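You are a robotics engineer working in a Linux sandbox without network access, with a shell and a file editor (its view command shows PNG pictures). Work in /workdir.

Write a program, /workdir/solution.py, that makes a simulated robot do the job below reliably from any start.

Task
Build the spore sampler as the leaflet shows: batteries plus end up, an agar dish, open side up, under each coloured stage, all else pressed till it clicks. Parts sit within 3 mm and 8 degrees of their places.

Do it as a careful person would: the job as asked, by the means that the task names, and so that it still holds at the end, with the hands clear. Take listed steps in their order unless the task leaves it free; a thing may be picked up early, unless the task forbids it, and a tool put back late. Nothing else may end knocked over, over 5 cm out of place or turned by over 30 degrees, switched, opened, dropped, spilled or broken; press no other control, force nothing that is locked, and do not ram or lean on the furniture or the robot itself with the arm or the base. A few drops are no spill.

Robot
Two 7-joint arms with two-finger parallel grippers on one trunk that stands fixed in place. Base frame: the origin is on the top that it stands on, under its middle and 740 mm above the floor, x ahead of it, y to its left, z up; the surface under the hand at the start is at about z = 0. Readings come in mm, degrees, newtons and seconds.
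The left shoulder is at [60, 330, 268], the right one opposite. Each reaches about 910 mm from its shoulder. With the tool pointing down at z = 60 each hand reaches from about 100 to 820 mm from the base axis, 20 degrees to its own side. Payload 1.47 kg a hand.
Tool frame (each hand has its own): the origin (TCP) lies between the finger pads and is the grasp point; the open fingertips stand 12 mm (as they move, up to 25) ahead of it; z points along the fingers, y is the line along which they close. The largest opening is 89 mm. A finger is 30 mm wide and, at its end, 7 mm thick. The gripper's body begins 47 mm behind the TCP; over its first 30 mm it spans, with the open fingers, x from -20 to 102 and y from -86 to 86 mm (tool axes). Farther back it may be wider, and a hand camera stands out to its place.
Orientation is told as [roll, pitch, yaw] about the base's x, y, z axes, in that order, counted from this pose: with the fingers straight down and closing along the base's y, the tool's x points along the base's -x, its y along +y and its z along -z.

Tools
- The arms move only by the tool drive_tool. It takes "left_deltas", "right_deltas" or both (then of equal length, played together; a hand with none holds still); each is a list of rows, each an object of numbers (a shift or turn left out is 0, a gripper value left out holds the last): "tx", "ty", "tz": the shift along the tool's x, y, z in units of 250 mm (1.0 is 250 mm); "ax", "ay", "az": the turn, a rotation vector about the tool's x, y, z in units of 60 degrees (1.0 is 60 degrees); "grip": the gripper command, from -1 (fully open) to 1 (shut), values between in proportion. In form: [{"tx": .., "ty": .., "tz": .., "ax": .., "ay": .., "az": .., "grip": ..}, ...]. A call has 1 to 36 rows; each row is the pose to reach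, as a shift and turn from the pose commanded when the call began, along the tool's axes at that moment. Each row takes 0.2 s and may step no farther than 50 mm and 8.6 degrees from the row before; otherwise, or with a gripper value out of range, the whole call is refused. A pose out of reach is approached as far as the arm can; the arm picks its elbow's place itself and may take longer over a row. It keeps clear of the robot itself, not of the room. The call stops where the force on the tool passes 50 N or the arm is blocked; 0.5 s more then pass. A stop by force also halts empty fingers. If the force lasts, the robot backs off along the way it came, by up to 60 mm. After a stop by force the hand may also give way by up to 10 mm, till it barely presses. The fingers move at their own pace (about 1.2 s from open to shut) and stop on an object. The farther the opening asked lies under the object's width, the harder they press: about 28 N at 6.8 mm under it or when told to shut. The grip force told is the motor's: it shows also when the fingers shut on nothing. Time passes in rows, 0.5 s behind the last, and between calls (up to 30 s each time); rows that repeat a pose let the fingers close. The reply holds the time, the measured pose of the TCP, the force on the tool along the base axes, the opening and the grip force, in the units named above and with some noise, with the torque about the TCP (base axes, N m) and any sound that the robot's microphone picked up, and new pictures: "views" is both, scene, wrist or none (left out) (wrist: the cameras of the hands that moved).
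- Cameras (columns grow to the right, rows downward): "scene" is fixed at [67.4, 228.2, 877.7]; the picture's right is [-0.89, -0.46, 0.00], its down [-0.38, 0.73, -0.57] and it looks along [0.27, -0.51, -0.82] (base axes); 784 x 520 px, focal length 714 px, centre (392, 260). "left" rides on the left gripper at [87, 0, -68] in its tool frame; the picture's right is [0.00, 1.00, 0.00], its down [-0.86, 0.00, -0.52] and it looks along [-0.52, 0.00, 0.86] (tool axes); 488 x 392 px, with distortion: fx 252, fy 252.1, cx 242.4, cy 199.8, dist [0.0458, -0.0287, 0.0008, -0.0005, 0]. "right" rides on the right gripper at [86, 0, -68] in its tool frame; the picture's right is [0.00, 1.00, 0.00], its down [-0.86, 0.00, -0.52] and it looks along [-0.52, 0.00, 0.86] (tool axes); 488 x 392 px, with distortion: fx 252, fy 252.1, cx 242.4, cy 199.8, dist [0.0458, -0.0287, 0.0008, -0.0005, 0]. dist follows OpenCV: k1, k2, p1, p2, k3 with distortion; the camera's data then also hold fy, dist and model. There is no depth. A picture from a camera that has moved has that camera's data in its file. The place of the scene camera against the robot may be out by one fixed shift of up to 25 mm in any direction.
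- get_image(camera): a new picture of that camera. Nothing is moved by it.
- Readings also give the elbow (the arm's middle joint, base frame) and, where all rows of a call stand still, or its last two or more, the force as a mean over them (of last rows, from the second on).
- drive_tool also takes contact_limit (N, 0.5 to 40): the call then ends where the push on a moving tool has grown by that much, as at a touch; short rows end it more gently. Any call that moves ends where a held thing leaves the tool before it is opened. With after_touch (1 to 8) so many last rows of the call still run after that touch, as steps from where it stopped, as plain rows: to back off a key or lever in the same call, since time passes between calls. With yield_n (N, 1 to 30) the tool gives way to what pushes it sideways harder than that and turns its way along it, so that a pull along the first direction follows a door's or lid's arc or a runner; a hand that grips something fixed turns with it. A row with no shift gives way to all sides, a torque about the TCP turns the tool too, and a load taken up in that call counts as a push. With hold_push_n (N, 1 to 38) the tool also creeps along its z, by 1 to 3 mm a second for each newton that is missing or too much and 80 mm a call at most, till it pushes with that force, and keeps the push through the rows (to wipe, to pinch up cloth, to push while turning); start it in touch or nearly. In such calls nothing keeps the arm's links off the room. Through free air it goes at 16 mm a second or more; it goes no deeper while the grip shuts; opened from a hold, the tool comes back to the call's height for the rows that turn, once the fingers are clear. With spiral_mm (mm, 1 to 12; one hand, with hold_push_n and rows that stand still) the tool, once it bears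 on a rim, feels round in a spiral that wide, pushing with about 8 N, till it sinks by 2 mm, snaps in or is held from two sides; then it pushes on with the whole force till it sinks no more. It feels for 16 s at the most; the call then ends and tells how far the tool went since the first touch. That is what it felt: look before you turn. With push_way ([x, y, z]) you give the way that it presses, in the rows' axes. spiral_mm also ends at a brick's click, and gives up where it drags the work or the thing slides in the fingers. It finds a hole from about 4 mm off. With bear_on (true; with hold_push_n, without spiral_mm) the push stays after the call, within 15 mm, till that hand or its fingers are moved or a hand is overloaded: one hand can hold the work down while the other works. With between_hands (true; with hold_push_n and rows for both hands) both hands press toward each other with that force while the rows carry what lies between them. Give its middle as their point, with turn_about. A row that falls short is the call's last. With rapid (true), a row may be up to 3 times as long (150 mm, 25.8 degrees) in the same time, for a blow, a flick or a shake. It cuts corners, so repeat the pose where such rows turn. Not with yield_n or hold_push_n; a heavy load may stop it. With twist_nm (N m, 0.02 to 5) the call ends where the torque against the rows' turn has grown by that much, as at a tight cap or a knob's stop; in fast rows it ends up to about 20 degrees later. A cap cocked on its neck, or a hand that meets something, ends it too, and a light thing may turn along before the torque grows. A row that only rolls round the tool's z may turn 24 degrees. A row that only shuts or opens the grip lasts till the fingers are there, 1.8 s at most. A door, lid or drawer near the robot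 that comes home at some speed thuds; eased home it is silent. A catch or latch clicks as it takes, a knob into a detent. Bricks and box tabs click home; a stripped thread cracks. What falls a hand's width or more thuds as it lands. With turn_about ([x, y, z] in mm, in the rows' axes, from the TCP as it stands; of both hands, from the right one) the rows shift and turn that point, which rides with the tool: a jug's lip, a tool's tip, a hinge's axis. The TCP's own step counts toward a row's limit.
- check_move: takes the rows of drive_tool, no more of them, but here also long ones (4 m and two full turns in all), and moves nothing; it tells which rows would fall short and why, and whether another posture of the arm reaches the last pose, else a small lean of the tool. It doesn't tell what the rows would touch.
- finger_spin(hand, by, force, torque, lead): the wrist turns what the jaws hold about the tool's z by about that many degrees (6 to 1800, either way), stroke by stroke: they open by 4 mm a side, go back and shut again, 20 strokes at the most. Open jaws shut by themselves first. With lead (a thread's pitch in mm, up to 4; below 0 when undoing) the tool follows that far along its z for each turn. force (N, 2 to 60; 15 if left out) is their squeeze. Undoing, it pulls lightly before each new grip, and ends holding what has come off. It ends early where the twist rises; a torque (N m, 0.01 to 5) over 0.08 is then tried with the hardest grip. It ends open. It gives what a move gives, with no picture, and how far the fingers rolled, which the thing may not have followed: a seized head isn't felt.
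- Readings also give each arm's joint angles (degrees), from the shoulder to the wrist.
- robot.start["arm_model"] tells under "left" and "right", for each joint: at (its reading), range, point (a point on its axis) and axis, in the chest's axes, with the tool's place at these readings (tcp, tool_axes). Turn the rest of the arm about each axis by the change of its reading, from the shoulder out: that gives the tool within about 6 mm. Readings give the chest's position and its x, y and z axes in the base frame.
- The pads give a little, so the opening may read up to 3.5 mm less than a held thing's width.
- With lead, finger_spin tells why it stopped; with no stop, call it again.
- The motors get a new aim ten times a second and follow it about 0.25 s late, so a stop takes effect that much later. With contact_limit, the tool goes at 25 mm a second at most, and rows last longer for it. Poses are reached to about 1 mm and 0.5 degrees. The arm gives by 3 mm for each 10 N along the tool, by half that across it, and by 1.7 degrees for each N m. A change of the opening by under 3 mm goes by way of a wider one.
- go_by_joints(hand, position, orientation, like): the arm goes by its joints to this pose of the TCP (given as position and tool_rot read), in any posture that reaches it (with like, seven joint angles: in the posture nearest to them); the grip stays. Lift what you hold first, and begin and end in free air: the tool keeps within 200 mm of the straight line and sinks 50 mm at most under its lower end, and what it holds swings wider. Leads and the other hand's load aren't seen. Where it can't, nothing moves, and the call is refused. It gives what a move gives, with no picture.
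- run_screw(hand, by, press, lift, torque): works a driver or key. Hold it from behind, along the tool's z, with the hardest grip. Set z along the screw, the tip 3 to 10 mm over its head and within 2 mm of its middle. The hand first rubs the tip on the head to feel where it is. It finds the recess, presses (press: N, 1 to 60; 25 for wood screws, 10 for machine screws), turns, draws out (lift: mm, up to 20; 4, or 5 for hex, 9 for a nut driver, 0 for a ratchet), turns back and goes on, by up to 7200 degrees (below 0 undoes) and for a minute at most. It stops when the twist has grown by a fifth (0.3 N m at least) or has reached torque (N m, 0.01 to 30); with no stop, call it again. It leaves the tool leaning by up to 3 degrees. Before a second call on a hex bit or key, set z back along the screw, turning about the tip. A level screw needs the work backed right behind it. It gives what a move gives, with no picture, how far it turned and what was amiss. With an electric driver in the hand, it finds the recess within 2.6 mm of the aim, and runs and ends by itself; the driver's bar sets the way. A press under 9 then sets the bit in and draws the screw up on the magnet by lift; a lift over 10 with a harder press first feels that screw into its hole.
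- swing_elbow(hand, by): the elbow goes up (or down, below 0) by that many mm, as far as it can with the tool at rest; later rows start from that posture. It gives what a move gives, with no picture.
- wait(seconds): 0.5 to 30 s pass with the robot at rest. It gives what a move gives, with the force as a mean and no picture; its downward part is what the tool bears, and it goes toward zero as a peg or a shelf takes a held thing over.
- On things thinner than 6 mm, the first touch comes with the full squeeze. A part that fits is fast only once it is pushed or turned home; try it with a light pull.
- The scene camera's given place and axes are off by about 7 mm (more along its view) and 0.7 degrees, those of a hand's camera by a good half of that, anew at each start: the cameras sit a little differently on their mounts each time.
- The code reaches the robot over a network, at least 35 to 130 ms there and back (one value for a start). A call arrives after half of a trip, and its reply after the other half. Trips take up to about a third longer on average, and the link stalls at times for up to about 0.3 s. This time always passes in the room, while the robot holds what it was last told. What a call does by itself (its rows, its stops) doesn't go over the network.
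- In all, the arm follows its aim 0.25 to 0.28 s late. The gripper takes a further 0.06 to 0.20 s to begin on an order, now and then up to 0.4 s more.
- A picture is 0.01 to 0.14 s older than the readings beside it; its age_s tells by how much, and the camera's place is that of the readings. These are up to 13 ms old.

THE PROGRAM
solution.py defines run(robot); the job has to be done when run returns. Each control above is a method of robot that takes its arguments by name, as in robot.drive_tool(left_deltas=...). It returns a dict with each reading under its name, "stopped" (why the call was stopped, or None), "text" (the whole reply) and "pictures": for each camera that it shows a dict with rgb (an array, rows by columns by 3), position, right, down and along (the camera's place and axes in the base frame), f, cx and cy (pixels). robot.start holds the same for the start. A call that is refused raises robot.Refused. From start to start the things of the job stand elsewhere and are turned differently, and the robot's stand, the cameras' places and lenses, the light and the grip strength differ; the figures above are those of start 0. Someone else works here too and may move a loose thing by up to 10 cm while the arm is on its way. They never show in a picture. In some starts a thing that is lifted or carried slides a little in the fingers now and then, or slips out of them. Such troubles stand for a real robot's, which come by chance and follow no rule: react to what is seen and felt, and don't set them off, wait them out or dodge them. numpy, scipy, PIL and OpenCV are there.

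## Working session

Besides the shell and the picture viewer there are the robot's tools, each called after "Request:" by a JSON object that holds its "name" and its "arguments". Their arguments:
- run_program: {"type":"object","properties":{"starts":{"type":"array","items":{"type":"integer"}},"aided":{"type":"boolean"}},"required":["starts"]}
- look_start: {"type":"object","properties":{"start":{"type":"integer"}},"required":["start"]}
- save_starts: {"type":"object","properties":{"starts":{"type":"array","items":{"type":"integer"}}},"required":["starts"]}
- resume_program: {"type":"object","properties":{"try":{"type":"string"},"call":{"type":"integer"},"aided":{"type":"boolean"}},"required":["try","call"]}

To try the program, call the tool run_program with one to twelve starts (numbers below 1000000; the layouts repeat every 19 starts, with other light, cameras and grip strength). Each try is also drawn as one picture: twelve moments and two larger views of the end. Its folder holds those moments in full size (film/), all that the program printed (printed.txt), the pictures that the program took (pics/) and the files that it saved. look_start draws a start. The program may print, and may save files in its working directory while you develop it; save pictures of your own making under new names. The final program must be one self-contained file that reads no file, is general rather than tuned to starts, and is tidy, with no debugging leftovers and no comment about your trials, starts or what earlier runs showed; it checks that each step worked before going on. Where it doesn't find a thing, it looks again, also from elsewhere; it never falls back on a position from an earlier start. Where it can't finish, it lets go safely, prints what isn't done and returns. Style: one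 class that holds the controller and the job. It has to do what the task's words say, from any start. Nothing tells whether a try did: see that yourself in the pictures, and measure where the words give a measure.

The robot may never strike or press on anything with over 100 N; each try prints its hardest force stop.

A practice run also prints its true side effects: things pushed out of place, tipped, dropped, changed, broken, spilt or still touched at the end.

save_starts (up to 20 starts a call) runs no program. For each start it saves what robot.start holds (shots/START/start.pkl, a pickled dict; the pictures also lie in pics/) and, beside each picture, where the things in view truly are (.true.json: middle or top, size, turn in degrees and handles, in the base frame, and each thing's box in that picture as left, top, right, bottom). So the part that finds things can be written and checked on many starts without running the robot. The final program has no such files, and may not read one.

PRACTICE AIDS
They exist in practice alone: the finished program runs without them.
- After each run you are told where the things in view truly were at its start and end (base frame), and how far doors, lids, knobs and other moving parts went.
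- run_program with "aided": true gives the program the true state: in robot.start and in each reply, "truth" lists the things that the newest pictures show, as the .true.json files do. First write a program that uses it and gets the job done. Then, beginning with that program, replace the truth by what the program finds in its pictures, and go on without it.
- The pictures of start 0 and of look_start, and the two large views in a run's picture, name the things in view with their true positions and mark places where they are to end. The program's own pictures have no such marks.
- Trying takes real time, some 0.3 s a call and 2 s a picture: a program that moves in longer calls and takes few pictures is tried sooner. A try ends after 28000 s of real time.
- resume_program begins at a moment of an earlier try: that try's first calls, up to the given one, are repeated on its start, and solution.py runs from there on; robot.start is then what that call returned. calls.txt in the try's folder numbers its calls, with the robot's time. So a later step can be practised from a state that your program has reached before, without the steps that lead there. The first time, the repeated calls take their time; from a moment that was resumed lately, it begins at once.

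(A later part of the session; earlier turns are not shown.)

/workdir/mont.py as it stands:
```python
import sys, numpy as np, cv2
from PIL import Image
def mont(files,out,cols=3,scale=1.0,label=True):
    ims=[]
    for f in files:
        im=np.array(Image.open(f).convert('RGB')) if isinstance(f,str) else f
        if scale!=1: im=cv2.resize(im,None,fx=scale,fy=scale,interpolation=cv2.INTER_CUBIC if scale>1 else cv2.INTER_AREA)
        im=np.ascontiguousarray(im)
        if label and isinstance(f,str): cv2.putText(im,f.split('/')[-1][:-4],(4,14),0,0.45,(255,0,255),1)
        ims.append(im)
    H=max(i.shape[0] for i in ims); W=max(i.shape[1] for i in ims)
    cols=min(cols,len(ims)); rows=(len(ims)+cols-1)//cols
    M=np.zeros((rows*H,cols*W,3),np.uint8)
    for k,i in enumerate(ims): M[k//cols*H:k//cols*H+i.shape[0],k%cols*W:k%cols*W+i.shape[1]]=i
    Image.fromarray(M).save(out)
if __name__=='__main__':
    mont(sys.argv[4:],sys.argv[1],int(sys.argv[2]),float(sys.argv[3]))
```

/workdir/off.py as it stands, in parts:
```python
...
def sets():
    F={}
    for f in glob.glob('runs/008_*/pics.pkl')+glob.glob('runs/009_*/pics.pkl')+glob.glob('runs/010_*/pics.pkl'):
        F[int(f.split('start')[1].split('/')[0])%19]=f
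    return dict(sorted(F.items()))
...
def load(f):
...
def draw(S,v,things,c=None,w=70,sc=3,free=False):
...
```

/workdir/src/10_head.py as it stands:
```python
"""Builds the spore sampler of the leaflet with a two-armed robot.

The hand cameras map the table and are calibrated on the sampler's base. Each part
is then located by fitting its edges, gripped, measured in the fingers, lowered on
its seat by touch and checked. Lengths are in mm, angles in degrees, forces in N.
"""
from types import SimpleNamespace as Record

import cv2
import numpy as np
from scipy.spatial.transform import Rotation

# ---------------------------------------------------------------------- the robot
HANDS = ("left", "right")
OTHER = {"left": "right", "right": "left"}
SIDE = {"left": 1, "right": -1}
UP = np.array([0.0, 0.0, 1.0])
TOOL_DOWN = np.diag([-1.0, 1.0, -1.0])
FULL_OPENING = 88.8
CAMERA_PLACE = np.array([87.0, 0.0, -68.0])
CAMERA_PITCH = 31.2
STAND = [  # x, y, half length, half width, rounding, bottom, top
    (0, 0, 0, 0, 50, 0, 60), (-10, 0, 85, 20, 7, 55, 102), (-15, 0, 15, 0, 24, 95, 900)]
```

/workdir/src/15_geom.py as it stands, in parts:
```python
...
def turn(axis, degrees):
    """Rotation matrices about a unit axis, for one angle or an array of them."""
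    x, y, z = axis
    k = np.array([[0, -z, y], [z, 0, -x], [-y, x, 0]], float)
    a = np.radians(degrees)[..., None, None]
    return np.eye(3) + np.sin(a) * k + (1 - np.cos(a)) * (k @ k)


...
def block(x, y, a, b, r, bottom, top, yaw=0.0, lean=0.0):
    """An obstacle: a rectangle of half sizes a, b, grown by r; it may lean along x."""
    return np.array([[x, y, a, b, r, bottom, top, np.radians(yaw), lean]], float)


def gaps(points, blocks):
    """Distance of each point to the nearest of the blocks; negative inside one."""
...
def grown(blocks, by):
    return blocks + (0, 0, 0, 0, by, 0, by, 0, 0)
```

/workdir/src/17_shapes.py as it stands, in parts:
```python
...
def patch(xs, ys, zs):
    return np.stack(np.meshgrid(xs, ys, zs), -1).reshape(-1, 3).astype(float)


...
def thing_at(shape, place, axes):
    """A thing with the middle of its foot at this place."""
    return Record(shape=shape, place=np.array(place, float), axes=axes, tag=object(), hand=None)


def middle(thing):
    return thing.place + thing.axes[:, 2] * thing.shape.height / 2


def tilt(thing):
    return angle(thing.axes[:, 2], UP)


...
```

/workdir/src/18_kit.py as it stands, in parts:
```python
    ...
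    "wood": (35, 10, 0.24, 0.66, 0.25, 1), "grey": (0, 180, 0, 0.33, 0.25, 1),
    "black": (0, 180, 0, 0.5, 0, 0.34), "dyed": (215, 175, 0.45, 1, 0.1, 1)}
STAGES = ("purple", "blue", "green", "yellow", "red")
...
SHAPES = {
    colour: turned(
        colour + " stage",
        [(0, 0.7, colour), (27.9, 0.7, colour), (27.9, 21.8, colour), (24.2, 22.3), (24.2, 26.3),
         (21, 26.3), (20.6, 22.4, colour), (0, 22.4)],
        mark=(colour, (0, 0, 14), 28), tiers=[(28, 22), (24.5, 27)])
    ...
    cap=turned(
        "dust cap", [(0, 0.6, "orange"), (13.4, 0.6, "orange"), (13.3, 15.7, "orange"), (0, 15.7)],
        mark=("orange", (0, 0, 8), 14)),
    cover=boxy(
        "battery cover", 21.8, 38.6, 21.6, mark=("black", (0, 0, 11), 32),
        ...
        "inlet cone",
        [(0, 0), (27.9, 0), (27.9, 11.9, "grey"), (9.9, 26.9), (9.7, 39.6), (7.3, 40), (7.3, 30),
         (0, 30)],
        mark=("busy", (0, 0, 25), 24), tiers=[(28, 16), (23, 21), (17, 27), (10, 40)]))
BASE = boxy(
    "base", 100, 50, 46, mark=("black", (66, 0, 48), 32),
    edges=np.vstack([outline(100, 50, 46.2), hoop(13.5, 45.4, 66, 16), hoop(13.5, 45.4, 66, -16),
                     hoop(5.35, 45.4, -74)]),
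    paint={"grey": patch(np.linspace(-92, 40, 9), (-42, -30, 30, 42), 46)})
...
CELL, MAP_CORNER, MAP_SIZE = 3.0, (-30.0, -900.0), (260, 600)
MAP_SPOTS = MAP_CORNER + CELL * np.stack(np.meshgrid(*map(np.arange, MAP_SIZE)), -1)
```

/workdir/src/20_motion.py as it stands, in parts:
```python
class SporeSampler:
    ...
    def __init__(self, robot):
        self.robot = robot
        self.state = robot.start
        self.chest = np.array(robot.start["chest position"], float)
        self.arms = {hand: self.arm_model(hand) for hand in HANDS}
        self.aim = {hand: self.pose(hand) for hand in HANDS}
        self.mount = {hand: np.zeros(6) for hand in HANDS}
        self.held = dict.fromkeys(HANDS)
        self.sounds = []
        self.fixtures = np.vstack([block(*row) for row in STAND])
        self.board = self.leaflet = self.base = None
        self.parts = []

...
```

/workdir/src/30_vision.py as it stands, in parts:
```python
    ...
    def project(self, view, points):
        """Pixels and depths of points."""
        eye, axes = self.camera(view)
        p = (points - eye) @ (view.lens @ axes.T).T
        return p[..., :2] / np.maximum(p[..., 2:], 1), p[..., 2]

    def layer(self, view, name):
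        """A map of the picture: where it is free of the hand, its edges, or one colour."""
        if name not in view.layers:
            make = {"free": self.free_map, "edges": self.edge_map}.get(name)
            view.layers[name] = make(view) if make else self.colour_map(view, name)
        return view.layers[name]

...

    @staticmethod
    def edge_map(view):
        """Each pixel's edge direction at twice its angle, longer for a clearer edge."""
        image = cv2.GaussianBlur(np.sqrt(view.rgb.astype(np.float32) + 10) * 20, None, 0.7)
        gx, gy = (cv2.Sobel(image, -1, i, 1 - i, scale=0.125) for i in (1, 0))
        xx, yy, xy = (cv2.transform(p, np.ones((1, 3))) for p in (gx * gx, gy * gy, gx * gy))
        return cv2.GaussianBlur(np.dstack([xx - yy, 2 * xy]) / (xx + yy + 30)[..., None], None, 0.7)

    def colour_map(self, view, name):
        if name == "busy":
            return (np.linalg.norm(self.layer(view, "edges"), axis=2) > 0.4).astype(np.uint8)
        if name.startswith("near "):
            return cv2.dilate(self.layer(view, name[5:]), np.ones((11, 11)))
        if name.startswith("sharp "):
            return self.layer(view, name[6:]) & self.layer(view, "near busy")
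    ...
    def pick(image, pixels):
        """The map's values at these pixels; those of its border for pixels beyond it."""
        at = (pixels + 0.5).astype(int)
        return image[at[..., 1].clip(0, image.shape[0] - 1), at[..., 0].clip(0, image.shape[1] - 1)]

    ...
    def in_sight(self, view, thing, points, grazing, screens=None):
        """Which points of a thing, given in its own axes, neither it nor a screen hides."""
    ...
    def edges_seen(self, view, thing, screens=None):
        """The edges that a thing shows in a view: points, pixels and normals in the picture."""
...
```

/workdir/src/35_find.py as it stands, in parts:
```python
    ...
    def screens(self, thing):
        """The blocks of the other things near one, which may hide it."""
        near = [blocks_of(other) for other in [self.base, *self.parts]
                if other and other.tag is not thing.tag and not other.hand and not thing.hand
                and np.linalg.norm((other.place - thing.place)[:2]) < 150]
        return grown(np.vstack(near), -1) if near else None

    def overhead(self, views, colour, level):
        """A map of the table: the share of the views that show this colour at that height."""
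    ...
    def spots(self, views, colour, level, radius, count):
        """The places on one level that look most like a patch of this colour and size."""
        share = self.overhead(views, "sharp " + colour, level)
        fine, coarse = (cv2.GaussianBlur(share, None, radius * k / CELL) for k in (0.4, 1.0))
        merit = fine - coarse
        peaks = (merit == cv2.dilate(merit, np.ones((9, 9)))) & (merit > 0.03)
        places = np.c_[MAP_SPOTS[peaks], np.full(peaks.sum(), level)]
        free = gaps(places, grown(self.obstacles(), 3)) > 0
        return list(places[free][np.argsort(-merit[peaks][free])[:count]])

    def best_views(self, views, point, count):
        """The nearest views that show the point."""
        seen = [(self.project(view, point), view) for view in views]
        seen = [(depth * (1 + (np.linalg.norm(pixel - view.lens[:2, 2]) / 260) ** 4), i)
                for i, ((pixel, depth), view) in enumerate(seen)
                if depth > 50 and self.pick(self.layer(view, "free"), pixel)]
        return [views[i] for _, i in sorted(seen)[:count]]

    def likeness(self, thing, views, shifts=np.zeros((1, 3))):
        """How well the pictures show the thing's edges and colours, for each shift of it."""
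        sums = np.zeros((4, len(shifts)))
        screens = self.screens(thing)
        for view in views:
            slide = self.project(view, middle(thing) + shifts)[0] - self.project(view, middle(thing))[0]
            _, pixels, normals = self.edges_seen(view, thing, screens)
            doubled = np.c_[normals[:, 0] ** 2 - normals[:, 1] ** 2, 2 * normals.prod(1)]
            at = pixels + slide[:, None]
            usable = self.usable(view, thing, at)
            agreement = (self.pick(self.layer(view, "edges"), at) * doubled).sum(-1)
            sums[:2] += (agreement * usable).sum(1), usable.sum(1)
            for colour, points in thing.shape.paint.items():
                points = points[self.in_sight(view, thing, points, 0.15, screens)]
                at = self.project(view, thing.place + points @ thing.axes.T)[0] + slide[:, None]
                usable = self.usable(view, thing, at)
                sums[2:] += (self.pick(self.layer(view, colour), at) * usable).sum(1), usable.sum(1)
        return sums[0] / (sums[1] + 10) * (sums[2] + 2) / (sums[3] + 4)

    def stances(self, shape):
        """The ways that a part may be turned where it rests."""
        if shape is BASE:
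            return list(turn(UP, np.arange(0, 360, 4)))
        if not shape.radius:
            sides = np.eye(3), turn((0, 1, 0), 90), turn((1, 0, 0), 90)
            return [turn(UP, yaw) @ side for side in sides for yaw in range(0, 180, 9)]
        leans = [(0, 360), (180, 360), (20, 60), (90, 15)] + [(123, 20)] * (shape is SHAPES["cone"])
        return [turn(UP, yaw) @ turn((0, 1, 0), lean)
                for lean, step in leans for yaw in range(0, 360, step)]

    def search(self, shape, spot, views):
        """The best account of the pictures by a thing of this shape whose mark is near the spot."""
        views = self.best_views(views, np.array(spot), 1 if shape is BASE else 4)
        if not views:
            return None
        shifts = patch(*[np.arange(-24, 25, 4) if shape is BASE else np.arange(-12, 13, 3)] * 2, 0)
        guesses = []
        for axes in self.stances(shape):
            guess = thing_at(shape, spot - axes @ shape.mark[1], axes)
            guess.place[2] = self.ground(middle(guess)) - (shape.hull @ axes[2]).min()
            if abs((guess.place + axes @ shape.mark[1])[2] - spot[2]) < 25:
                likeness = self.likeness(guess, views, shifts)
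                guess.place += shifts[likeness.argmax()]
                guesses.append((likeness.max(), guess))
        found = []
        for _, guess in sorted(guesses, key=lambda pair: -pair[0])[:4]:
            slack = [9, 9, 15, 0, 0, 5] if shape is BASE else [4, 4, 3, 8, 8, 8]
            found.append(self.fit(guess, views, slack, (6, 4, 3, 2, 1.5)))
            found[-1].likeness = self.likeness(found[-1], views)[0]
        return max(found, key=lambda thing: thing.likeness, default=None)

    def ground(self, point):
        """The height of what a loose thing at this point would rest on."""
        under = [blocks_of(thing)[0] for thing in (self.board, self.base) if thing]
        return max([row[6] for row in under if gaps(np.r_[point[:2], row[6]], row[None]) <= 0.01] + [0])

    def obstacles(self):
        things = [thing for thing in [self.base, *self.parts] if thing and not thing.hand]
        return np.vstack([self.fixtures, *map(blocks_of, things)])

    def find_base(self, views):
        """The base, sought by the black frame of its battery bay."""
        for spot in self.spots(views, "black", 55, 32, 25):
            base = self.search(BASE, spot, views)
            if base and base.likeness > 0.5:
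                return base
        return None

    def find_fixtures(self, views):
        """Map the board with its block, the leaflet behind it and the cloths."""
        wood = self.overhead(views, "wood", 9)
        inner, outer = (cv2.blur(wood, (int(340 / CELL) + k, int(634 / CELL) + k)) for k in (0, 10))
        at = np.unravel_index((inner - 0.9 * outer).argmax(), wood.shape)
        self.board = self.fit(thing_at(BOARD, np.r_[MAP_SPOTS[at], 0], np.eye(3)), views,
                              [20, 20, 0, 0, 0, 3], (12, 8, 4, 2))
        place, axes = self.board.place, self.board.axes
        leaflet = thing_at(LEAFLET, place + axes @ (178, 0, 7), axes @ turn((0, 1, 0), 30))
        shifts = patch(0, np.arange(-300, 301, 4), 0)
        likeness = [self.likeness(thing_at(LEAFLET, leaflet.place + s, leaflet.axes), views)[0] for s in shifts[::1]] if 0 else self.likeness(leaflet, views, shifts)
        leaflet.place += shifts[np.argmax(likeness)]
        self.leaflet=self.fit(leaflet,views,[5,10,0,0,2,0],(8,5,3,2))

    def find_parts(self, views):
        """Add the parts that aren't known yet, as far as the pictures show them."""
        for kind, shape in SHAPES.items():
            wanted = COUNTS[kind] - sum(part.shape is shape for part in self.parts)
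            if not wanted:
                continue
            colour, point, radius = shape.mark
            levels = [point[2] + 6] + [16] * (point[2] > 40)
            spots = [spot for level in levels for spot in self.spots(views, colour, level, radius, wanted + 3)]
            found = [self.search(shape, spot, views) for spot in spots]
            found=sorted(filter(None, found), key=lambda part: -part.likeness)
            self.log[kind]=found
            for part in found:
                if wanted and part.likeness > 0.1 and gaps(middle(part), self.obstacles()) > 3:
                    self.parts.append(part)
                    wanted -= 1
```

View /workdir/tmp/a.png

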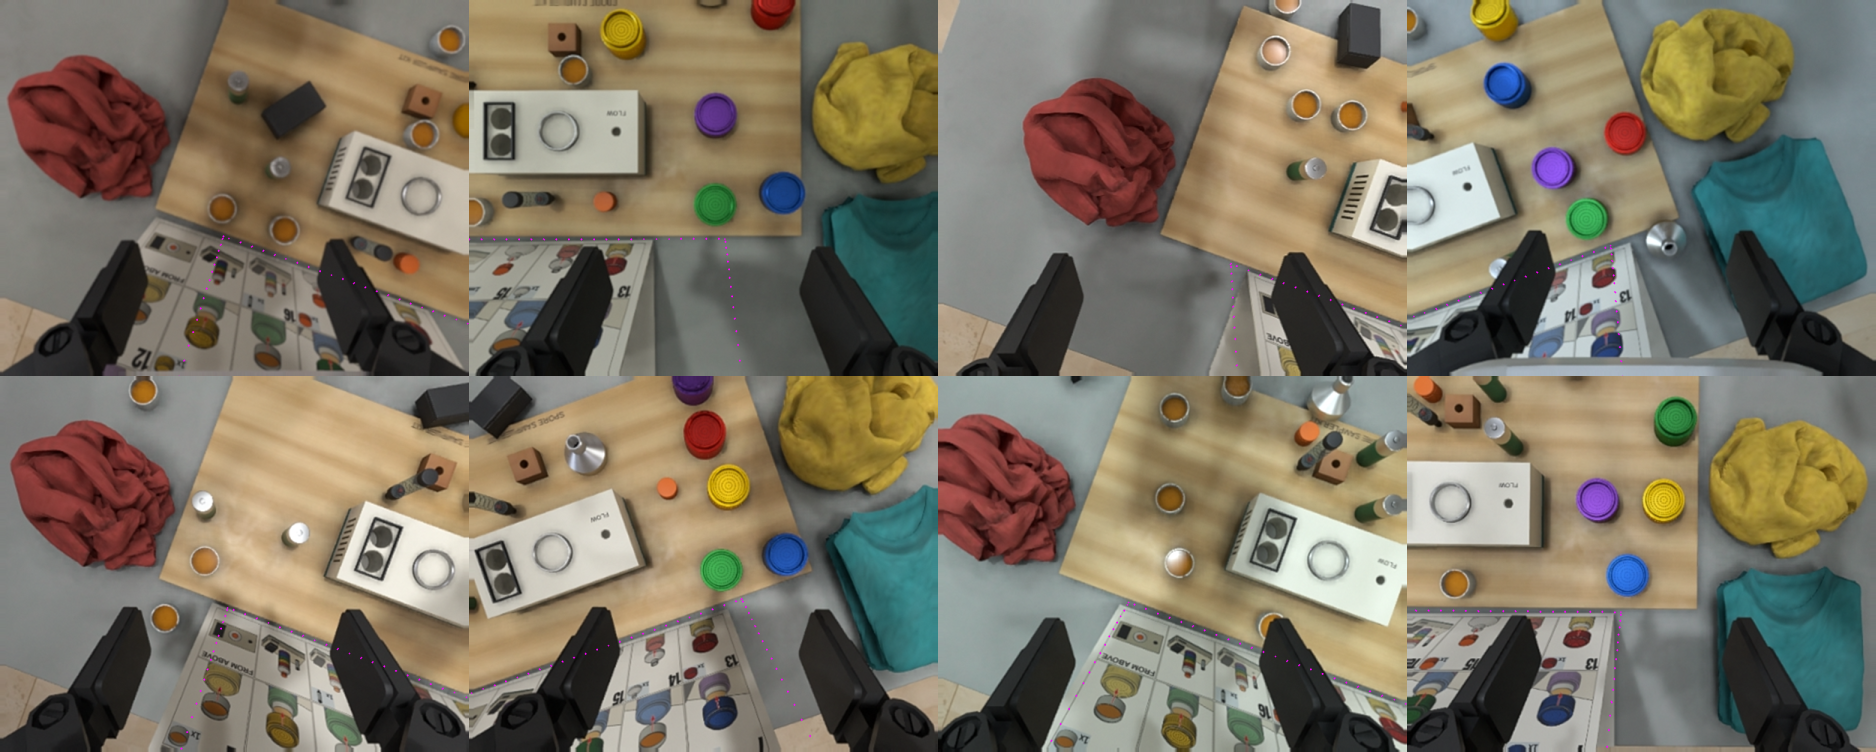

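```bash
cd /workdir && python - <<'E'
s=open('src/35_find.py').read()
a=s.index("            slide = self.project"); b=s.index("        return sums[0]")
s=s[:a]+'''            points, _, normals = self.edges_seen(view, thing, screens)
            doubled = np.c_[normals[:, 0] ** 2 - normals[:, 1] ** 2, 2 * normals.prod(1)]
            at = self.project(view, points + shifts[:, None])[0]
            usable = self.usable(view, thing, at)
            agreement = (self.pick(self.layer(view, "edges"), at) * doubled).sum(-1)
            sums[:2] += (agreement * usable).sum(1), usable.sum(1)
            for colour, points in thing.shape.paint.items():
                points = points[self.in_sight(view, thing, points, 0.15, screens)]
                at = self.project(view, thing.place + points @ thing.axes.T + shifts[:, None])[0]
                usable = self.usable(view, thing, at)
                sums[2:] += (self.pick(self.layer(view, colour), at) * usable).sum(1), usable.sum(1)
'''+s[b:]
a=s.index("        leaflet = thing_at(LEAFLET"); b=s.index("    def find_parts")
s=s[:a]+'''        leaflet = thing_at(LEAFLET, place + axes @ (173.5, 0, 8), axes @ turn((0, 1, 0), 30.6))
        shifts = patch(np.arange(-6, 19, 3), np.arange(-150, 151, 3), 0)
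        leaflet.place += shifts[self.likeness(leaflet, views, shifts).argmax()]
        leaflet = self.fit(leaflet, views, [5, 5, 0, 0, 0, 3], (8, 5, 3, 2))
        self.leaflet=leaflet
        yaw = np.degrees(np.arctan2(-leaflet.axes[0, 1], leaflet.axes[1, 1]))
        x, y, _ = leaflet.place + turn(UP, yaw) @ (-3, 0, 0)
        self.fixtures = np.vstack([
            *[block(*row) for row in STAND], block(x + 90, y, 90, 210, 2, 0, 268, yaw, 0.59),
            block(*(place + axes @ (-98, -10, 0))[:2], 19, 19, 0, 0, 26)])
        cloth = cv2.blur(self.overhead(views, "dyed", 25), (5, 5)) > 0.45
        depth = cv2.distanceTransform(cloth.astype(np.uint8), cv2.DIST_L2, 3) * CELL
        cores = (depth > 42) & (gaps(np.dstack([MAP_SPOTS, depth * 0 + 25]), self.fixtures) > 0)
        cores[np.arange(len(cores)) % 5 > 0] = cores[:, np.arange(cores.shape[1]) % 5 > 0] = False
        self.cloths = np.vstack([self.fixtures[:0], *[
            block(*spot, 0, 0, r - 4, 0, 55) for spot, r in zip(MAP_SPOTS[cores], depth[cores])]])

'''+s[b:]
s=s.replace('''        return grown(np.vstack(near), -1) if near else None''','''        return grown(np.vstack(near), -1) if near else None''')
open('src/35_find.py','w').write(s)
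s=open('src/10_head.py').read()
s=s.replace("(-15, 0, 15, 0, 24, 95, 900)]","(-15, 0, 15, 0, 24, 95, 900),\n    (60, 330, 0, 0, 63, 0, 20), (60, -330, 0, 0, 63, 0, 20),\n    (60, 330, 0, 0, 52, 0, 200), (60, -330, 0, 0, 52, 0, 200)]")
open('src/10_head.py','w').write(s)
E
cat > t15.py <<'E'
from off import *
cal=pickle.load(open('tmp/cal.pkl','rb'))
def kind(n):
    for k in SHAPES:
        if k in n.split() and not (k=='battery' and 'cover' in n): return k
Ls=[int(a) for a in sys.argv[1:]]
for L,f in sets().items():
    if Ls and L not in Ls: continue
    S,V,T=load(f); t=[t for t in T if 'base' in t['name']][0]
    S.mount=cal[L]; S.log={}
    S.base=S.fit(thing_at(BASE,np.r_[t['centre'][:2],t['foot_top_z'][0]],turn(UP,t['yaw'])),V,[2,2,1,0,0,2])
    vs=[v for v in V if v.tag=='survey']; t0=time.time()
    S.find_fixtures(vs); S.find_parts(vs)
    print('L',L,round(time.time()-t0),'s leaflet',S.leaflet.place-S.board.place,S.leaflet.match.round(2),len(S.cloths),'parts',len(S.parts))
    o=''
    for k,found in S.log.items():
        o+=' '+k[:3]+':'; false=0
        tt=[t for t in T if kind(t['name'])==k]
        for p in found:
            d=[np.linalg.norm(middle(p)-t['centre']) for t in tt]
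            acc=any(p is q for q in S.parts)
            if acc:
                bad=tt and (min(d)>3.5 or abs(tilt(p)-tt[np.argmin(d)]['tilt'])>8)
                o+='%d'%(p.likeness*100)+('[!%.0fmm tilt %.0f/%s @%s]'%(min(d),tilt(p),tt[np.argmin(d)]['tilt'],tt[np.argmin(d)]['centre']) if bad else '')+','
            elif tt and min(d)>15: false=max(false,p.likeness)
        o+='(%d)'%(false*100)
    print(o,flush=True)
    pickle.dump([(p.shape.name,p.place,p.axes) for p in S.parts],open('tmp/parts%d.pkl'%L,'wb'))
E
(OMP_NUM_THREADS=1 python t15.py 0 1 2 3 4 5 6 7 8 9 > tmp/o1.txt & OMP_NUM_THREADS=1 python t15.py 10 11 12 13 14 15 16 17 18 > tmp/o2.txt; wait); cat tmp/o1.txt tmp/o2.txt
```

```text
L 0 45 s leaflet [173.65  -0.24   8.  ] 0.84 128 parts 16
 pur:70[!6mm tilt 179/0 @[207.0, -122.0, 23.0]],(0) blu:64[!4mm tilt 180/0 @[563.0, 0.0, 14.0]],(0) gre:75[!5mm tilt 179/0 @[483.0, -85.0, 23.0]],(1) yel:68[!5mm tilt 180/0 @[378.0, 5.0, 23.0]],(24) red:76[!5mm tilt 173/0 @[294.0, -77.0, 23.0]],(26) dis:64,62,56,53,53,(23) cap:69[!1mm tilt 179/0 @[446.0, -415.0, 17.0]],(16) cov:38[!16mm tilt 5/9 @[171.0, -388.0, 17.0]],(31) bat:47,42,(27) met:55,(23) con:32[!525mm tilt 89/0 @[276.0, -213.0, 29.0]],(18)
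L 1 49 s leaflet [173.51   0.5    8.  ] 0.83 128 parts 16
 pur:73[!5mm tilt 164/17 @[181.0, -135.0, 21.0]],(0) blu:60[!5mm tilt 180/0 @[473.0, 146.0, 23.0]],(0) gre:58[!5mm tilt 172/0 @[471.0, 20.0, 23.0]],(2) yel:69[!5mm tilt 179/0 @[361.0, 118.0, 23.0]],(27) red:78[!5mm tilt 180/0 @[248.0, 114.0, 23.0]],(27) dis:64,62,58,58,55,(32) cap:76,(27) cov:39,(0) bat:45,45,(13) met:58,(14) con:16[!534mm tilt 125/0 @[197.0, -15.0, 29.0]],(14)
L 2 48 s leaflet [ 177.54 -101.24    8.  ] 0.87 132 parts 16
 pur:71[!5mm tilt 179/0 @[364.0, 116.0, 23.0]],(0) blu:68[!5mm tilt 179/0 @[468.0, 205.0, 23.0]],(0) gre:76[!4mm tilt 176/0 @[483.0, 115.0, 23.0]],(2) yel:77[!5mm tilt 171/0 @[253.0, -8.0, 23.0]],(25) red:75[!5mm tilt 176/0 @[212.0, 194.0, 23.0]],(27) dis:64,63,63,58,56[!1mm tilt 8/0 @[127.0, -252.0, 8.0]],(26) cap:73,(17) cov:37,(0) bat:41,40,(12) met:59,(19) con:51,(17)
L 3 43 s leaflet [177.19  27.57   8.  ] 0.8 133 parts 15
 pur:74[!5mm tilt 179/0 @[402.0, 195.0, 23.0]],(0) blu:74[!5mm tilt 179/0 @[272.0, 173.0, 23.0]],(0) gre:79[!5mm tilt 179/0 @[483.0, 215.0, 23.0]],(1) yel:78[!4mm tilt 168/13 @[172.0, 187.0, 19.0]],(26) red:77[!5mm tilt 179/0 @[391.0, 304.0, 23.0]],(27) dis:59,59,59,57,39,(11) cap:68,(8) cov:22,(0) bat:46,(12) met:61,(16) con:15[!707mm tilt 124/11 @[552.0, 307.0, 25.0]],(28)
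L 4 49 s leaflet [173.15  -0.1    8.  ] 0.75 96 parts 16
 pur:68[!5mm tilt 178/0 @[385.0, 193.0, 23.0]],(0) blu:64[!5mm tilt 179/0 @[468.0, 305.0, 23.0]],(0) gre:70[!5mm tilt 179/0 @[483.0, 215.0, 23.0]],(15) yel:58[!5mm tilt 179/0 @[378.0, 305.0, 23.0]],(27) red:78[!5mm tilt 179/0 @[143.0, 153.0, 14.0]],(26) dis:71,68,63,57,49,(10) cap:76,(22) cov:42,(0) bat:46,39,(6) met:37,(21) con:26[!405mm tilt 88/0 @[242.0, 84.0, 29.0]],(27)
L 5 50 s leaflet [173.48  -0.36   8.  ] 0.66 134 parts 16
 pur:75[!5mm tilt 179/0 @[417.0, 81.0, 23.0]],(0) blu:67[!5mm tilt 179/0 @[505.0, 246.0, 23.0]],(0) gre:78[!5mm tilt 179/0 @[483.0, 165.0, 23.0]],(8) yel:65[!5mm tilt 179/0 @[383.0, 174.0, 23.0]],(28) red:67[!5mm tilt 174/15 @[178.0, 55.0, 20.0]],(21) dis:70,61,52,48,43,(18) cap:76,(21) cov:31[!10mm tilt 4/7 @[156.0, -32.0, 16.0]],(21) bat:46,41,(20) met:61,(23) con:18[!456mm tilt 98/0 @[218.0, 156.0, 29.0]],(18)
L 6 53 s leaflet [173.44   0.53   8.  ] 0.9 131 parts 16
 pur:72[!5mm tilt 179/0 @[280.0, -202.0, 23.0]],(0) blu:61[!7mm tilt 170/16 @[536.0, 156.0, 21.0]],(0) gre:79[!5mm tilt 178/0 @[487.0, 28.0, 23.0]],(14) yel:72[!5mm tilt 179/0 @[197.0, 117.0, 23.0]],(27) red:76[!5mm tilt 179/0 @[366.0, 26.0, 23.0]],(28) dis:71,69,67,66,48,(22) cap:77,(19) cov:36,(0) bat:46,42,(11) met:51,(15) con:24[!434mm tilt 99/11 @[165.0, -210.0, 25.0]],(24)
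L 7 50 s leaflet [176.83 -23.11   8.  ] 0.78 117 parts 16
 pur:74[!5mm tilt 179/0 @[226.0, 365.0, 23.0]],(0) blu:64[!4mm tilt 179/0 @[492.0, 403.0, 23.0]],(0) gre:73[!5mm tilt 179/0 @[483.0, 315.0, 23.0]],(2) yel:61[!5mm tilt 179/0 @[381.0, 361.0, 23.0]],(26) red:79[!5mm tilt 179/0 @[303.0, 355.0, 23.0]],(24) dis:68,63,59,49,44,(21) cap:74,(11) cov:33,(0) bat:41,38,(12) met:56,(24) con:21[!873mm tilt 95/0 @[269.0, 192.0, 29.0]],(16)
L 8 44 s leaflet [173.29  -0.15   8.  ] 0.91 131 parts 16
 pur:74[!6mm tilt 179/0 @[403.0, -97.0, 23.0]],(0) blu:68[!5mm tilt 179/0 @[588.0, -15.0, 14.0]],(0) gre:73[!5mm tilt 179/0 @[432.0, -11.0, 23.0]],(2) yel:70[!5mm tilt 173/0 @[233.0, -38.0, 23.0]],(24) red:77[!5mm tilt 173/0 @[319.0, -70.0, 23.0]],(28) dis:59,58,56,44,39,(23) cap:73,(18) cov:76,(0) bat:47,45,(10) met:57,(22) con:31[!638mm tilt 89/0 @[196.0, -133.0, 29.0]],(16)
L 9 47 s leaflet [172.7   -0.66   8.  ] 0.84 121 parts 16
 pur:66[!4mm tilt 179/0 @[470.0, 8.0, 23.0]],(0) blu:70[!4mm tilt 173/0 @[468.0, 205.0, 23.0]],(0) gre:68,(2) yel:66[!5mm tilt 177/0 @[388.0, 195.0, 23.0]],(27) red:81[!5mm tilt 174/0 @[303.0, 155.0, 23.0]],(25) dis:65,64,48,45,43,(21) cap:66,(8) cov:35,(0) bat:49,44,(10) met:63,(23) con:15[!516mm tilt 88/0 @[316.0, 62.0, 29.0]],(30)
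L 10 49 s leaflet [173.58   0.53   8.  ] 0.79 129 parts 16
 pur:70[!5mm tilt 179/0 @[397.0, -12.0, 23.0]],(0) blu:71[!5mm tilt 179/0 @[468.0, 105.0, 23.0]],(0) gre:81[!5mm tilt 178/0 @[260.0, -114.0, 23.0]],(1) yel:79[!5mm tilt 179/0 @[378.0, 105.0, 23.0]],(26) red:73[!5mm tilt 179/0 @[158.0, -160.0, 14.0]],(21) dis:56,51,50[!1mm tilt 9/0 @[344.0, -550.0, 8.0]],43,43,(27) cap:68[!1mm tilt 180/0 @[191.0, -230.0, 17.0]],(8) cov:33,(0) bat:52,40,(14) met:62,(24) con:31[!866mm tilt 92/14 @[175.0, 45.0, 26.0]],(24)
L 11 45 s leaflet [173.66  -0.47   8.  ] 0.88 108 parts 16
 pur:69[!5mm tilt 179/0 @[378.0, 81.0, 23.0]],(0) blu:58[!5mm tilt 179/0 @[468.0, 205.0, 23.0]],(0) gre:67[!4mm tilt 169/13 @[544.0, 182.0, 19.0]],(1) yel:53[!5mm tilt 180/0 @[390.0, 201.0, 23.0]],(27) red:79[!5mm tilt 179/0 @[283.0, 129.0, 23.0]],(23) dis:69,67,66,60,53,(20) cap:76,(22) cov:31,(0) bat:50,43,(5) met:39[!8mm tilt 14/0 @[203.0, -19.0, 47.0]],(21) con:53,(21)
L 12 46 s leaflet [173.29  -0.4    8.  ] 0.78 132 parts 16
 pur:75[!5mm tilt 178/0 @[213.0, -22.0, 23.0]],(0) blu:74[!5mm tilt 179/0 @[502.0, 4.0, 23.0]],(28) gre:80[!5mm tilt 179/0 @[483.0, -85.0, 23.0]],(2) yel:66[!5mm tilt 179/0 @[408.0, 0.0, 23.0]],(26) red:76[!5mm tilt 179/0 @[380.0, -103.0, 23.0]],(21) dis:66,66,63,52,45,(21) cap:76,(12) cov:41,(0) bat:53,38,(10) met:61,(18) con:25[!572mm tilt 95/0 @[227.0, -129.0, 29.0]],(13)
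L 13 46 s leaflet [173.34  -0.6    8.  ] 0.75 112 parts 16
 pur:73[!5mm tilt 179/0 @[256.0, -21.0, 23.0]],(0) blu:62[!7mm tilt 171/16 @[536.0, 195.0, 21.0]],(0) gre:73[!4mm tilt 171/0 @[483.0, 115.0, 23.0]],(9) yel:72[!5mm tilt 179/0 @[378.0, 205.0, 23.0]],(28) red:76[!5mm tilt 179/0 @[284.0, 164.0, 23.0]],(19) dis:66,62,62,58,50,(21) cap:69,(24) cov:36,(0) bat:48,45,(6) met:63,(12) con:22[!513mm tilt 96/0 @[311.0, 71.0, 29.0]],(21)
L 14 47 s leaflet [172.87  -0.45   8.  ] 0.81 128 parts 16
 pur:79[!4mm tilt 179/0 @[303.0, 79.0, 23.0]],(0) blu:65[!5mm tilt 179/0 @[468.0, 205.0, 23.0]],(0) gre:75[!3mm tilt 173/0 @[483.0, 115.0, 23.0]],(1) yel:60[!5mm tilt 174/0 @[211.0, 171.0, 23.0]],(28) red:77[!5mm tilt 179/0 @[292.0, 168.0, 23.0]],(23) dis:71,70,68,68,48,(21) cap:73,(18) cov:25,(0) bat:46,43,(8) met:52,(17) con:27[!350mm tilt 80/0 @[203.0, -101.0, 29.0]],(21)
L 15 46 s leaflet [168.37  -8.46   8.  ] 0.8 128 parts 16
 pur:74[!5mm tilt 179/0 @[380.0, 48.0, 23.0]],(0) blu:67[!5mm tilt 179/0 @[480.0, 89.0, 23.0]],(0) gre:77[!4mm tilt 178/0 @[271.0, 151.0, 23.0]],(12) yel:71[!4mm tilt 178/0 @[380.0, 136.0, 23.0]],(33) red:74[!5mm tilt 169/14 @[175.0, 11.0, 20.0]],(25) dis:61,59,52,51,41,(26) cap:73,(16) cov:32,(0) bat:52,43,(43) met:29[!7mm tilt 179/0 @[271.0, -179.0, 47.0]],(25) con:19[!939mm tilt 123/11 @[167.0, -173.0, 25.0]],(15)
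L 16 50 s leaflet [172.9    1.66   8.  ] 0.3 130 parts 16
 pur:70[!5mm tilt 179/0 @[345.0, 101.0, 23.0]],(35) blu:72[!5mm tilt 179/0 @[418.0, 255.0, 23.0]],(0) gre:72[!5mm tilt 179/0 @[433.0, 165.0, 23.0]],(4) yel:62,(22) red:78[!6mm tilt 177/0 @[233.0, 229.0, 23.0]],(25) dis:65,64,56,54,45,(38) cap:77[!1mm tilt 179/0 @[159.0, 110.0, 17.0]],(22) cov:36[!11mm tilt 14/13 @[121.0, -56.0, 16.0]],(34) bat:46,41,(4) met:57,(24) con:27[!586mm tilt 126/14 @[125.0, 183.0, 26.0]],(22)
L 17 48 s leaflet [173.43   0.41   8.  ] 0.9 128 parts 16
 pur:65[!4mm tilt 173/0 @[563.0, 132.0, 14.0]],(0) blu:68[!5mm tilt 179/0 @[468.0, 155.0, 23.0]],(4) gre:75[!5mm tilt 178/0 @[479.0, 47.0, 23.0]],(7) yel:67[!5mm tilt 179/0 @[315.0, 97.0, 23.0]],(25) red:81[!4mm tilt 178/0 @[190.0, 111.0, 23.0]],(25) dis:65,59,49,48,47,(26) cap:64,(19) cov:35[!9mm tilt 9/10 @[177.0, -349.0, 18.0]],(20) bat:46,41,(14) met:61,(12) con:24[!661mm tilt 114/0 @[191.0, -70.0, 29.0]],(21)
L 18 45 s leaflet [173.44  -0.63   8.  ] 0.77 128 parts 16
 pur:73[!5mm tilt 179/0 @[193.0, 166.0, 23.0]],(0) blu:71[!5mm tilt 179/0 @[388.0, 92.0, 23.0]],(0) gre:69[!5mm tilt 180/0 @[590.0, 191.0, 14.0]],(2) yel:55[!5mm tilt 180/0 @[378.0, 205.0, 23.0]],(30) red:77[!5mm tilt 174/0 @[140.0, 86.0, 14.0]],(22) dis:64,59,56,48,36,(23) cap:64,(23) cov:26[!12mm tilt 2/0 @[208.0, -353.0, 20.0]],(20) bat:40,40,(13) met:14[!901mm tilt 96/0 @[203.0, -202.0, 47.0]],(14) con:30[!633mm tilt 128/14 @[173.0, -24.0, 26.0]],(25)
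```

```bash
cd /workdir && python - <<'E'
s=open('src/18_kit.py').read()
s=s.replace('[(0, 0.7, colour), (27.9, 0.7, colour), (27.9, 21.8, colour), (24.2, 22.3), (24.2, 26.3),\n         (21, 26.3), (20.6, 22.4, colour), (0, 22.4)]','[(0, 19, colour), (24.8, 19), (24.8, 0.3), (27.9, 0.7, colour), (27.9, 21.8, colour),\n         (24.2, 22.3), (24.2, 26.3), (21, 26.3), (20.6, 22.4, colour), (0, 22.4)]')
s=s.replace('"dust cap", [(0, 0.6, "orange"), (13.4, 0.6, "orange"), (13.3, 15.7, "orange"), (0, 15.7)],','"dust cap",\n        [(0, 12, "orange"), (10.4, 12), (10.4, 0.3), (13.4, 0.6, "orange"), (13.3, 15.7, "orange"),\n         (0, 15.7)],')
s=s.replace('[(0, 0), (27.9, 0), (27.9, 11.9, "grey"), (9.9, 26.9), (9.7, 39.6), (7.3, 40), (7.3, 30),\n         (0, 30)]','[(7.3, 25, "grey"), (24.8, 10), (24.8, 0), (27.9, 0), (27.9, 11.9, "grey"), (9.9, 26.9),\n         (9.7, 39.6), (7.3, 40)]')
s=s.replace('"black": (0, 180, 0, 0.5, 0, 0.34)','"black": (0, 180, 0, 0.4, 0, 0.45)')
s=s.replace('mark=("busy", (0, 0, 25), 24)','mark=("busy", (0, 0, 20), 32)')
open('src/18_kit.py','w').write(s)
s=open('src/35_find.py').read()
s=s.replace('''        return sums[0] / (sums[1] + 10) * (sums[2] + 2) / (sums[3] + 4)''','''        likeness = sums[0] / (sums[1] + 10) * (sums[2] + 2) / (sums[3] + 4)
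        return likeness, likeness * np.sqrt(sums[1])''')
s=s.replace("self.likeness(leaflet, views, shifts).argmax()","self.likeness(leaflet, views, shifts)[1].argmax()")
a=s.index("        guesses = []"); b=s.index("    def ground")
s=s[:a]+'''        slack = [9, 9, 15, 0, 0, 5] if shape is BASE else [4, 4, 3, 8, 8, 8]
        best = None
        for stances in self.stances(shape):
            guesses = []
            for axes in stances:
                guess = thing_at(shape, spot - axes @ shape.mark[1], axes)
                guess.place[2] = self.ground(middle(guess)) - (shape.hull @ axes[2]).min()
                if abs((guess.place + axes @ shape.mark[1])[2] - spot[2]) < 25:
                    evidence = self.likeness(guess, views, shifts)[1]
                    guess.place += shifts[evidence.argmax()]
                    guesses.append((evidence.max(), guess))
            for _, guess in sorted(guesses, key=lambda pair: -pair[0])[:3]:
                found = self.judged(self.fit(guess, views, slack, (6, 4, 3, 2, 1.5)), views)
                best = found if not best or found.evidence > best.evidence else best
            if best and best.likeness > SURE:
                break
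        return best

    def judged(self, thing, views):
        thing.likeness, thing.evidence = (score[0] for score in self.likeness(thing, views))
        return thing

'''+s[b:]
a=s.index("    def stances"); b=s.index("    def search")
s=s[:a]+'''    @staticmethod
    def stances(shape):
        """The ways that a thing may be turned where it rests: the usual ones, then the others."""
        def ways(lean, step, axis=(0, 1, 0), end=360):
            return list(turn(UP, np.arange(0, end, step)) @ turn(axis, lean))

        if shape is BASE:
            return [ways(0, 4)]
        if not shape.radius:
            return [ways(0, 9, end=180), ways(90, 9, end=180) + ways(90, 9, (1, 0, 0), 180)]
        return [ways(0, 360) + ways(180, 360) + ways(18, 60),
                ways(90, 15) + ways(123, 20) * (shape is SHAPES["cone"])]

'''+s[b:]
s=s.replace("np.arange(-24, 25, 4) if shape is BASE else np.arange(-12, 13, 3)","np.arange(-24, 25, 4) if shape.mark[2] > 30 else np.arange(-12, 13, 3)")
s=s.replace('''        fine, coarse = (cv2.GaussianBlur(share, None, radius * k / CELL) for k in (0.4, 1.0))
        merit = fine - coarse
''','''        taken = np.vstack([grown(self.obstacles(), 3), self.cloths * (colour == "busy")])
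        spots = np.dstack([MAP_SPOTS, np.full(share.shape, min(level, 20))])
        share[share > 0] *= gaps(spots[share > 0], taken) > 0
        fine, coarse = (cv2.GaussianBlur(share, None, radius * k / CELL) for k in (0.4, 1.0))
        merit = fine - coarse * (0.5 if colour == "busy" else 1)
''')
s=s.replace('''        places = np.c_[MAP_SPOTS[peaks], np.full(peaks.sum(), level)]
        free = gaps(places, grown(self.obstacles(), 3)) > 0
        return list(places[free][np.argsort(-merit[peaks][free])[:count]])
''','''        return [np.r_[spot, level] for spot in MAP_SPOTS[peaks][np.argsort(-merit[peaks])[:count]]]
''')
a=s.index("            spots = [spot for level"); 
s=s[:a]+'''            found = []
            for spot in [s for level in levels for s in self.spots(views, colour, level, radius, wanted + 5)]:
                if sum(part.likeness > SURE for part in found) < wanted and all(
                        np.linalg.norm((middle(part) - spot)[:2]) > 20 for part in found):
                    found += filter(None, [self.search(shape, spot, views)])
            found.sort(key=lambda part: -part.likeness)
            self.log[kind]=found
            for part in found:
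                if wanted and part.likeness > 0.1 and gaps(middle(part), self.obstacles()) > 3:
                    self.parts.append(part)
                    wanted -= 1
'''
open('src/35_find.py','w').write(s)
s=open('src/20_motion.py').read()
s=s.replace("        self.board = self.leaflet","        self.cloths = self.fixtures[:0]\n        self.board = self.leaflet")
open('src/20_motion.py','w').write(s)
open('src/18_kit.py','a').write("SURE = 0.4\n")
E
sed -i 's/vs=\[v for v in V if v.tag==.survey.\]; t0/vs=V; t0/' t15.py
(OMP_NUM_THREADS=1 python t15.py 0 1 2 3 4 5 6 7 8 9 > tmp/o1.txt & OMP_NUM_THREADS=1 python t15.py 10 11 12 13 14 15 16 17 18 > tmp/o2.txt; wait); cat tmp/o1.txt tmp/o2.txt | cut -c1-400 | sed 's/leaflet.*parts//'
```

```text
L 0 33 s  16
 pur:63,(0) blu:62,(0) gre:66,(0) yel:63,(0) red:59,(0) dis:63,60,51,50,34,(26) cap:76,(0) cov:41[!649mm tilt 90/9 @[171.0, -388.0, 17.0]],(33) bat:48,41,(27) met:59,(15) con:60,(36)
L 1 27 s  16
 pur:62,(0) blu:49,(0) gre:70,(0) yel:66,(0) red:68,(0) dis:78,72,71,54,46,(0) cap:77,(0) cov:60,(0) bat:52,47,(0) met:48,(0) con:57,(0)
L 2 28 s  16
 pur:62,(0) blu:54,(0) gre:63,(0) yel:70,(0) red:59,(0) dis:74,60,59,57,50[!1mm tilt 9/0 @[127.0, -252.0, 8.0]],(0) cap:73,(0) cov:49,(0) bat:56,39,(21) met:19[!730mm tilt 21/0 @[475.0, -112.0, 47.0]],(16) con:46,(0)
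L 3 30 s  16
 pur:59,(0) blu:56,(0) gre:66,(0) yel:66,(0) red:68,(0) dis:72,56,55,51,27[!2mm tilt 8/0 @[243.0, -237.0, 17.0]],(24) cap:71,(0) cov:74,(0) bat:58,54,(0) met:72,(7) con:46,(0)
L 4 34 s  16
 pur:59,(0) blu:57,(0) gre:69,(0) yel:57,(0) red:70,(0) dis:77,67,64,63,48,(0) cap:78,(0) cov:37,(0) bat:45,36,(16) met:46,(0) con:57,(14)
L 5 36 s  16
 pur:65,(0) blu:54,(0) gre:66,(0) yel:64,(0) red:66,(0) dis:78,67,66,48,34,(13) cap:59[!0mm tilt 179/0 @[215.0, -186.0, 17.0]],(0) cov:74,(37) bat:55,50,(0) met:46,(0) con:51,(0)
L 6 24 s  16
 pur:71,(0) blu:50,(0) gre:69,(0) yel:66,(0) red:66,(0) dis:69,67,66,56,46,(0) cap:59[!1mm tilt 180/0 @[381.0, 94.0, 17.0]],(0) cov:63,(0) bat:60,47,(0) met:43,(0) con:50,(16)
L 7 19 s  16
 pur:65,(0) blu:60,(0) gre:68,(0) yel:57,(0) red:65,(0) dis:62,59,59,54,41,(0) cap:77,(0) cov:75,(0) bat:55,40,(22) met:60,(12) con:65,(33)
L 8 31 s  16
 pur:63,(0) blu:52,(0) gre:64,(0) yel:63,(0) red:65,(0) dis:79,75,51,34,30,(38) cap:73,(0) cov:77,(0) bat:50,42,(15) met:60,(12) con:56,(0)
L 9 33 s  16
 pur:66,(0) blu:53,(0) gre:66,(0) yel:61,(0) red:67,(0) dis:72,69,60,43,43,(0) cap:67,(0) cov:71,(0) bat:56,52,(10) met:57,(0) con:58,(18)
L 10 26 s  16
 pur:61,(0) blu:66,(0) gre:72,(0) yel:74,(0) red:57,(0) dis:73,51,51,46,40,(0) cap:64,(0) cov:35,(0) bat:55,40,(28) met:67,(14) con:48,(0)
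L 11 37 s  16
 pur:58,(0) blu:45,(0) gre:56,(0) yel:45,(0) red:67,(0) dis:77,69,64,53,52,(0) cap:72,(0) cov:38,(0) bat:42,39,(34) met:18[!625mm tilt 20/0 @[203.0, -19.0, 47.0]],(13) con:51,(0)
L 12 31 s  16
 pur:66,(0) blu:56,(0) gre:67,(0) yel:58[!2mm tilt 13/0 @[408.0, 0.0, 23.0]],(0) red:72,(0) dis:66,62,50,50,33,(20) cap:58[!1mm tilt 179/0 @[326.0, -494.0, 17.0]],(0) cov:78,(0) bat:63,53,(21) met:20[!1040mm tilt 88/0 @[153.0, -224.0, 38.0]],(19) con:65,(0)
L 13 42 s  16
 pur:47,(0) blu:52,(0) gre:69,(0) yel:61,(0) red:68,(0) dis:60,60,51,41,31,(25) cap:43[!0mm tilt 178/0 @[217.0, -95.0, 17.0]],(0) cov:33,(0) bat:50,45,(23) met:29[!4mm tilt 178/0 @[332.0, -61.0, 47.0]],(21) con:59,(0)
L 14 30 s  16
 pur:64,(0) blu:59,(0) gre:68,(0) yel:49,(0) red:69,(0) dis:66,60,58,42,42,(0) cap:67,(0) cov:39,(0) bat:52,45,(0) met:49,(8) con:60,(0)
L 15 29 s  16
 pur:65,(0) blu:59,(0) gre:72,(0) yel:66,(0) red:66,(0) dis:77,67,58,42,32,(34) cap:51,(0) cov:72,(0) bat:59,52,(0) met:54,(0) con:52,(0)
L 16 29 s  16
 pur:60,(0) blu:59,(0) gre:68,(0) yel:62,(0) red:67,(0) dis:74,71,61,53,37,(13) cap:60[!1mm tilt 179/0 @[159.0, 110.0, 17.0]],(0) cov:50[!701mm tilt 89/13 @[121.0, -56.0, 16.0]],(0) bat:48,41,(0) met:19[!790mm tilt 7/0 @[236.0, -364.0, 38.0]],(19) con:54,(0)
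L 17 39 s  16
 pur:48,(0) blu:57,(0) gre:68,(0) yel:62,(0) red:66,(0) dis:70,50,47,45,37,(30) cap:61,(0) cov:37[!617mm tilt 90/10 @[177.0, -349.0, 18.0]],(27) bat:45,41,(25) met:22[!925mm tilt 97/0 @[211.0, -238.0, 47.0]],(18) con:60,(0)
L 18 37 s  16
 pur:62,(0) blu:53,(0) gre:56,(0) yel:54,(0) red:67,(0) dis:75,60,47,38,29,(19) cap:64,(0) cov:76,(24) bat:44,16[!349mm tilt 97/0 @[401.0, -287.0, 34.0]],(22) met:19[!278mm tilt 14/0 @[203.0, -202.0, 47.0]],(19) con:48,(0)
```

```bash
cd /workdir && cat > t16.py <<'E'
from off import *
cal=pickle.load(open('tmp/cal.pkl','rb'))
ims=[]; F=sets()
for L,k,idx in [(2,'meter',0),(11,'meter',0),(12,'meter',0),(18,'meter',0),(13,'cap',0),(16,'cap',0),(3,'dish',(243,-237)),(4,'cover',(480,-250)),(18,'battery',(401,-287))]:
    S,V,T=load(F[L]); S.mount=cal[L]
    t=[t for t in T if 'base' in t['name']][0]
    S.base=S.fit(thing_at(BASE,np.r_[t['centre'][:2],t['foot_top_z'][0]],turn(UP,t['yaw'])),V,[2,2,1,0,0,2]); S.find_fixtures(V)
    tt=[t for t in T if t['name'].endswith(k)]
    if k=='cover':
        p=[p for p in pickle.load(open('tmp/parts%d.pkl'%L,'rb')) if 'cover' in p[0]][0]; b=thing_at(SHAPES[k],p[1],p[2])
    else:
        t=tt[0] if not idx else min(tt,key=lambda t:np.hypot(*np.subtract(t['centre'][:2],idx)))
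        b=thing_at(SHAPES[k],np.r_[t['centre'][:2],t['foot_top_z'][0]],np.eye(3))
    vs=S.best_views(V,b.place+b.axes@b.shape.mark[1],4); b=S.judged(S.fit(b,vs,[3,3,1,1,1,1]),vs)
    sp=S.spots(V,b.shape.mark[0],b.shape.mark[1][2]+6,b.shape.mark[2],40)
    print(L,k,b.likeness.round(2),[S.likeness(b,[v])[0][0].round(2).item() for v in vs],[i for i,s in enumerate(sp) if np.hypot(*(s-b.place)[:2])<15])
    for v in vs:
        im=draw(S,v,[b],w=50,sc=2.2); ims.append(im)
    for v in vs:
        w=Record(**vars(v)); w.rgb=(np.dstack([S.layer(v,b.shape.mark[0]),np.linalg.norm(S.layer(v,'edges'),axis=2),0*v.rgb[...,0]])*255).astype(np.uint8)
        ims.append(draw(S,w,[],c=S.project(v,middle(b))[0],w=50,sc=2.2))
mont(ims,'tmp/a.png',8,1)
E
python t16.py
```

```text
2 meter 0.66 [0.42, 0.62, 0.61, 0.48] [32]
11 meter 0.41 [0.38, 0.49, 0.27, 0.32] []
12 meter 0.63 [0.49, 0.55, 0.54] [22]
18 meter 0.52 [0.53, 0.51, 0.32, 0.42] [8]
13 cap 0.56 [0.51, 0.5, 0.6, 0.26] [0]
16 cap 0.74 [0.61, 0.61, 0.59, 0.53] [0]
3 dish 0.28 [0.27, 0.45, 0.09, 0.28] [4]
4 cover 0.0 [] []
18 battery 0.45 [0.27, 0.34, 0.43, 0.58] [3]
```

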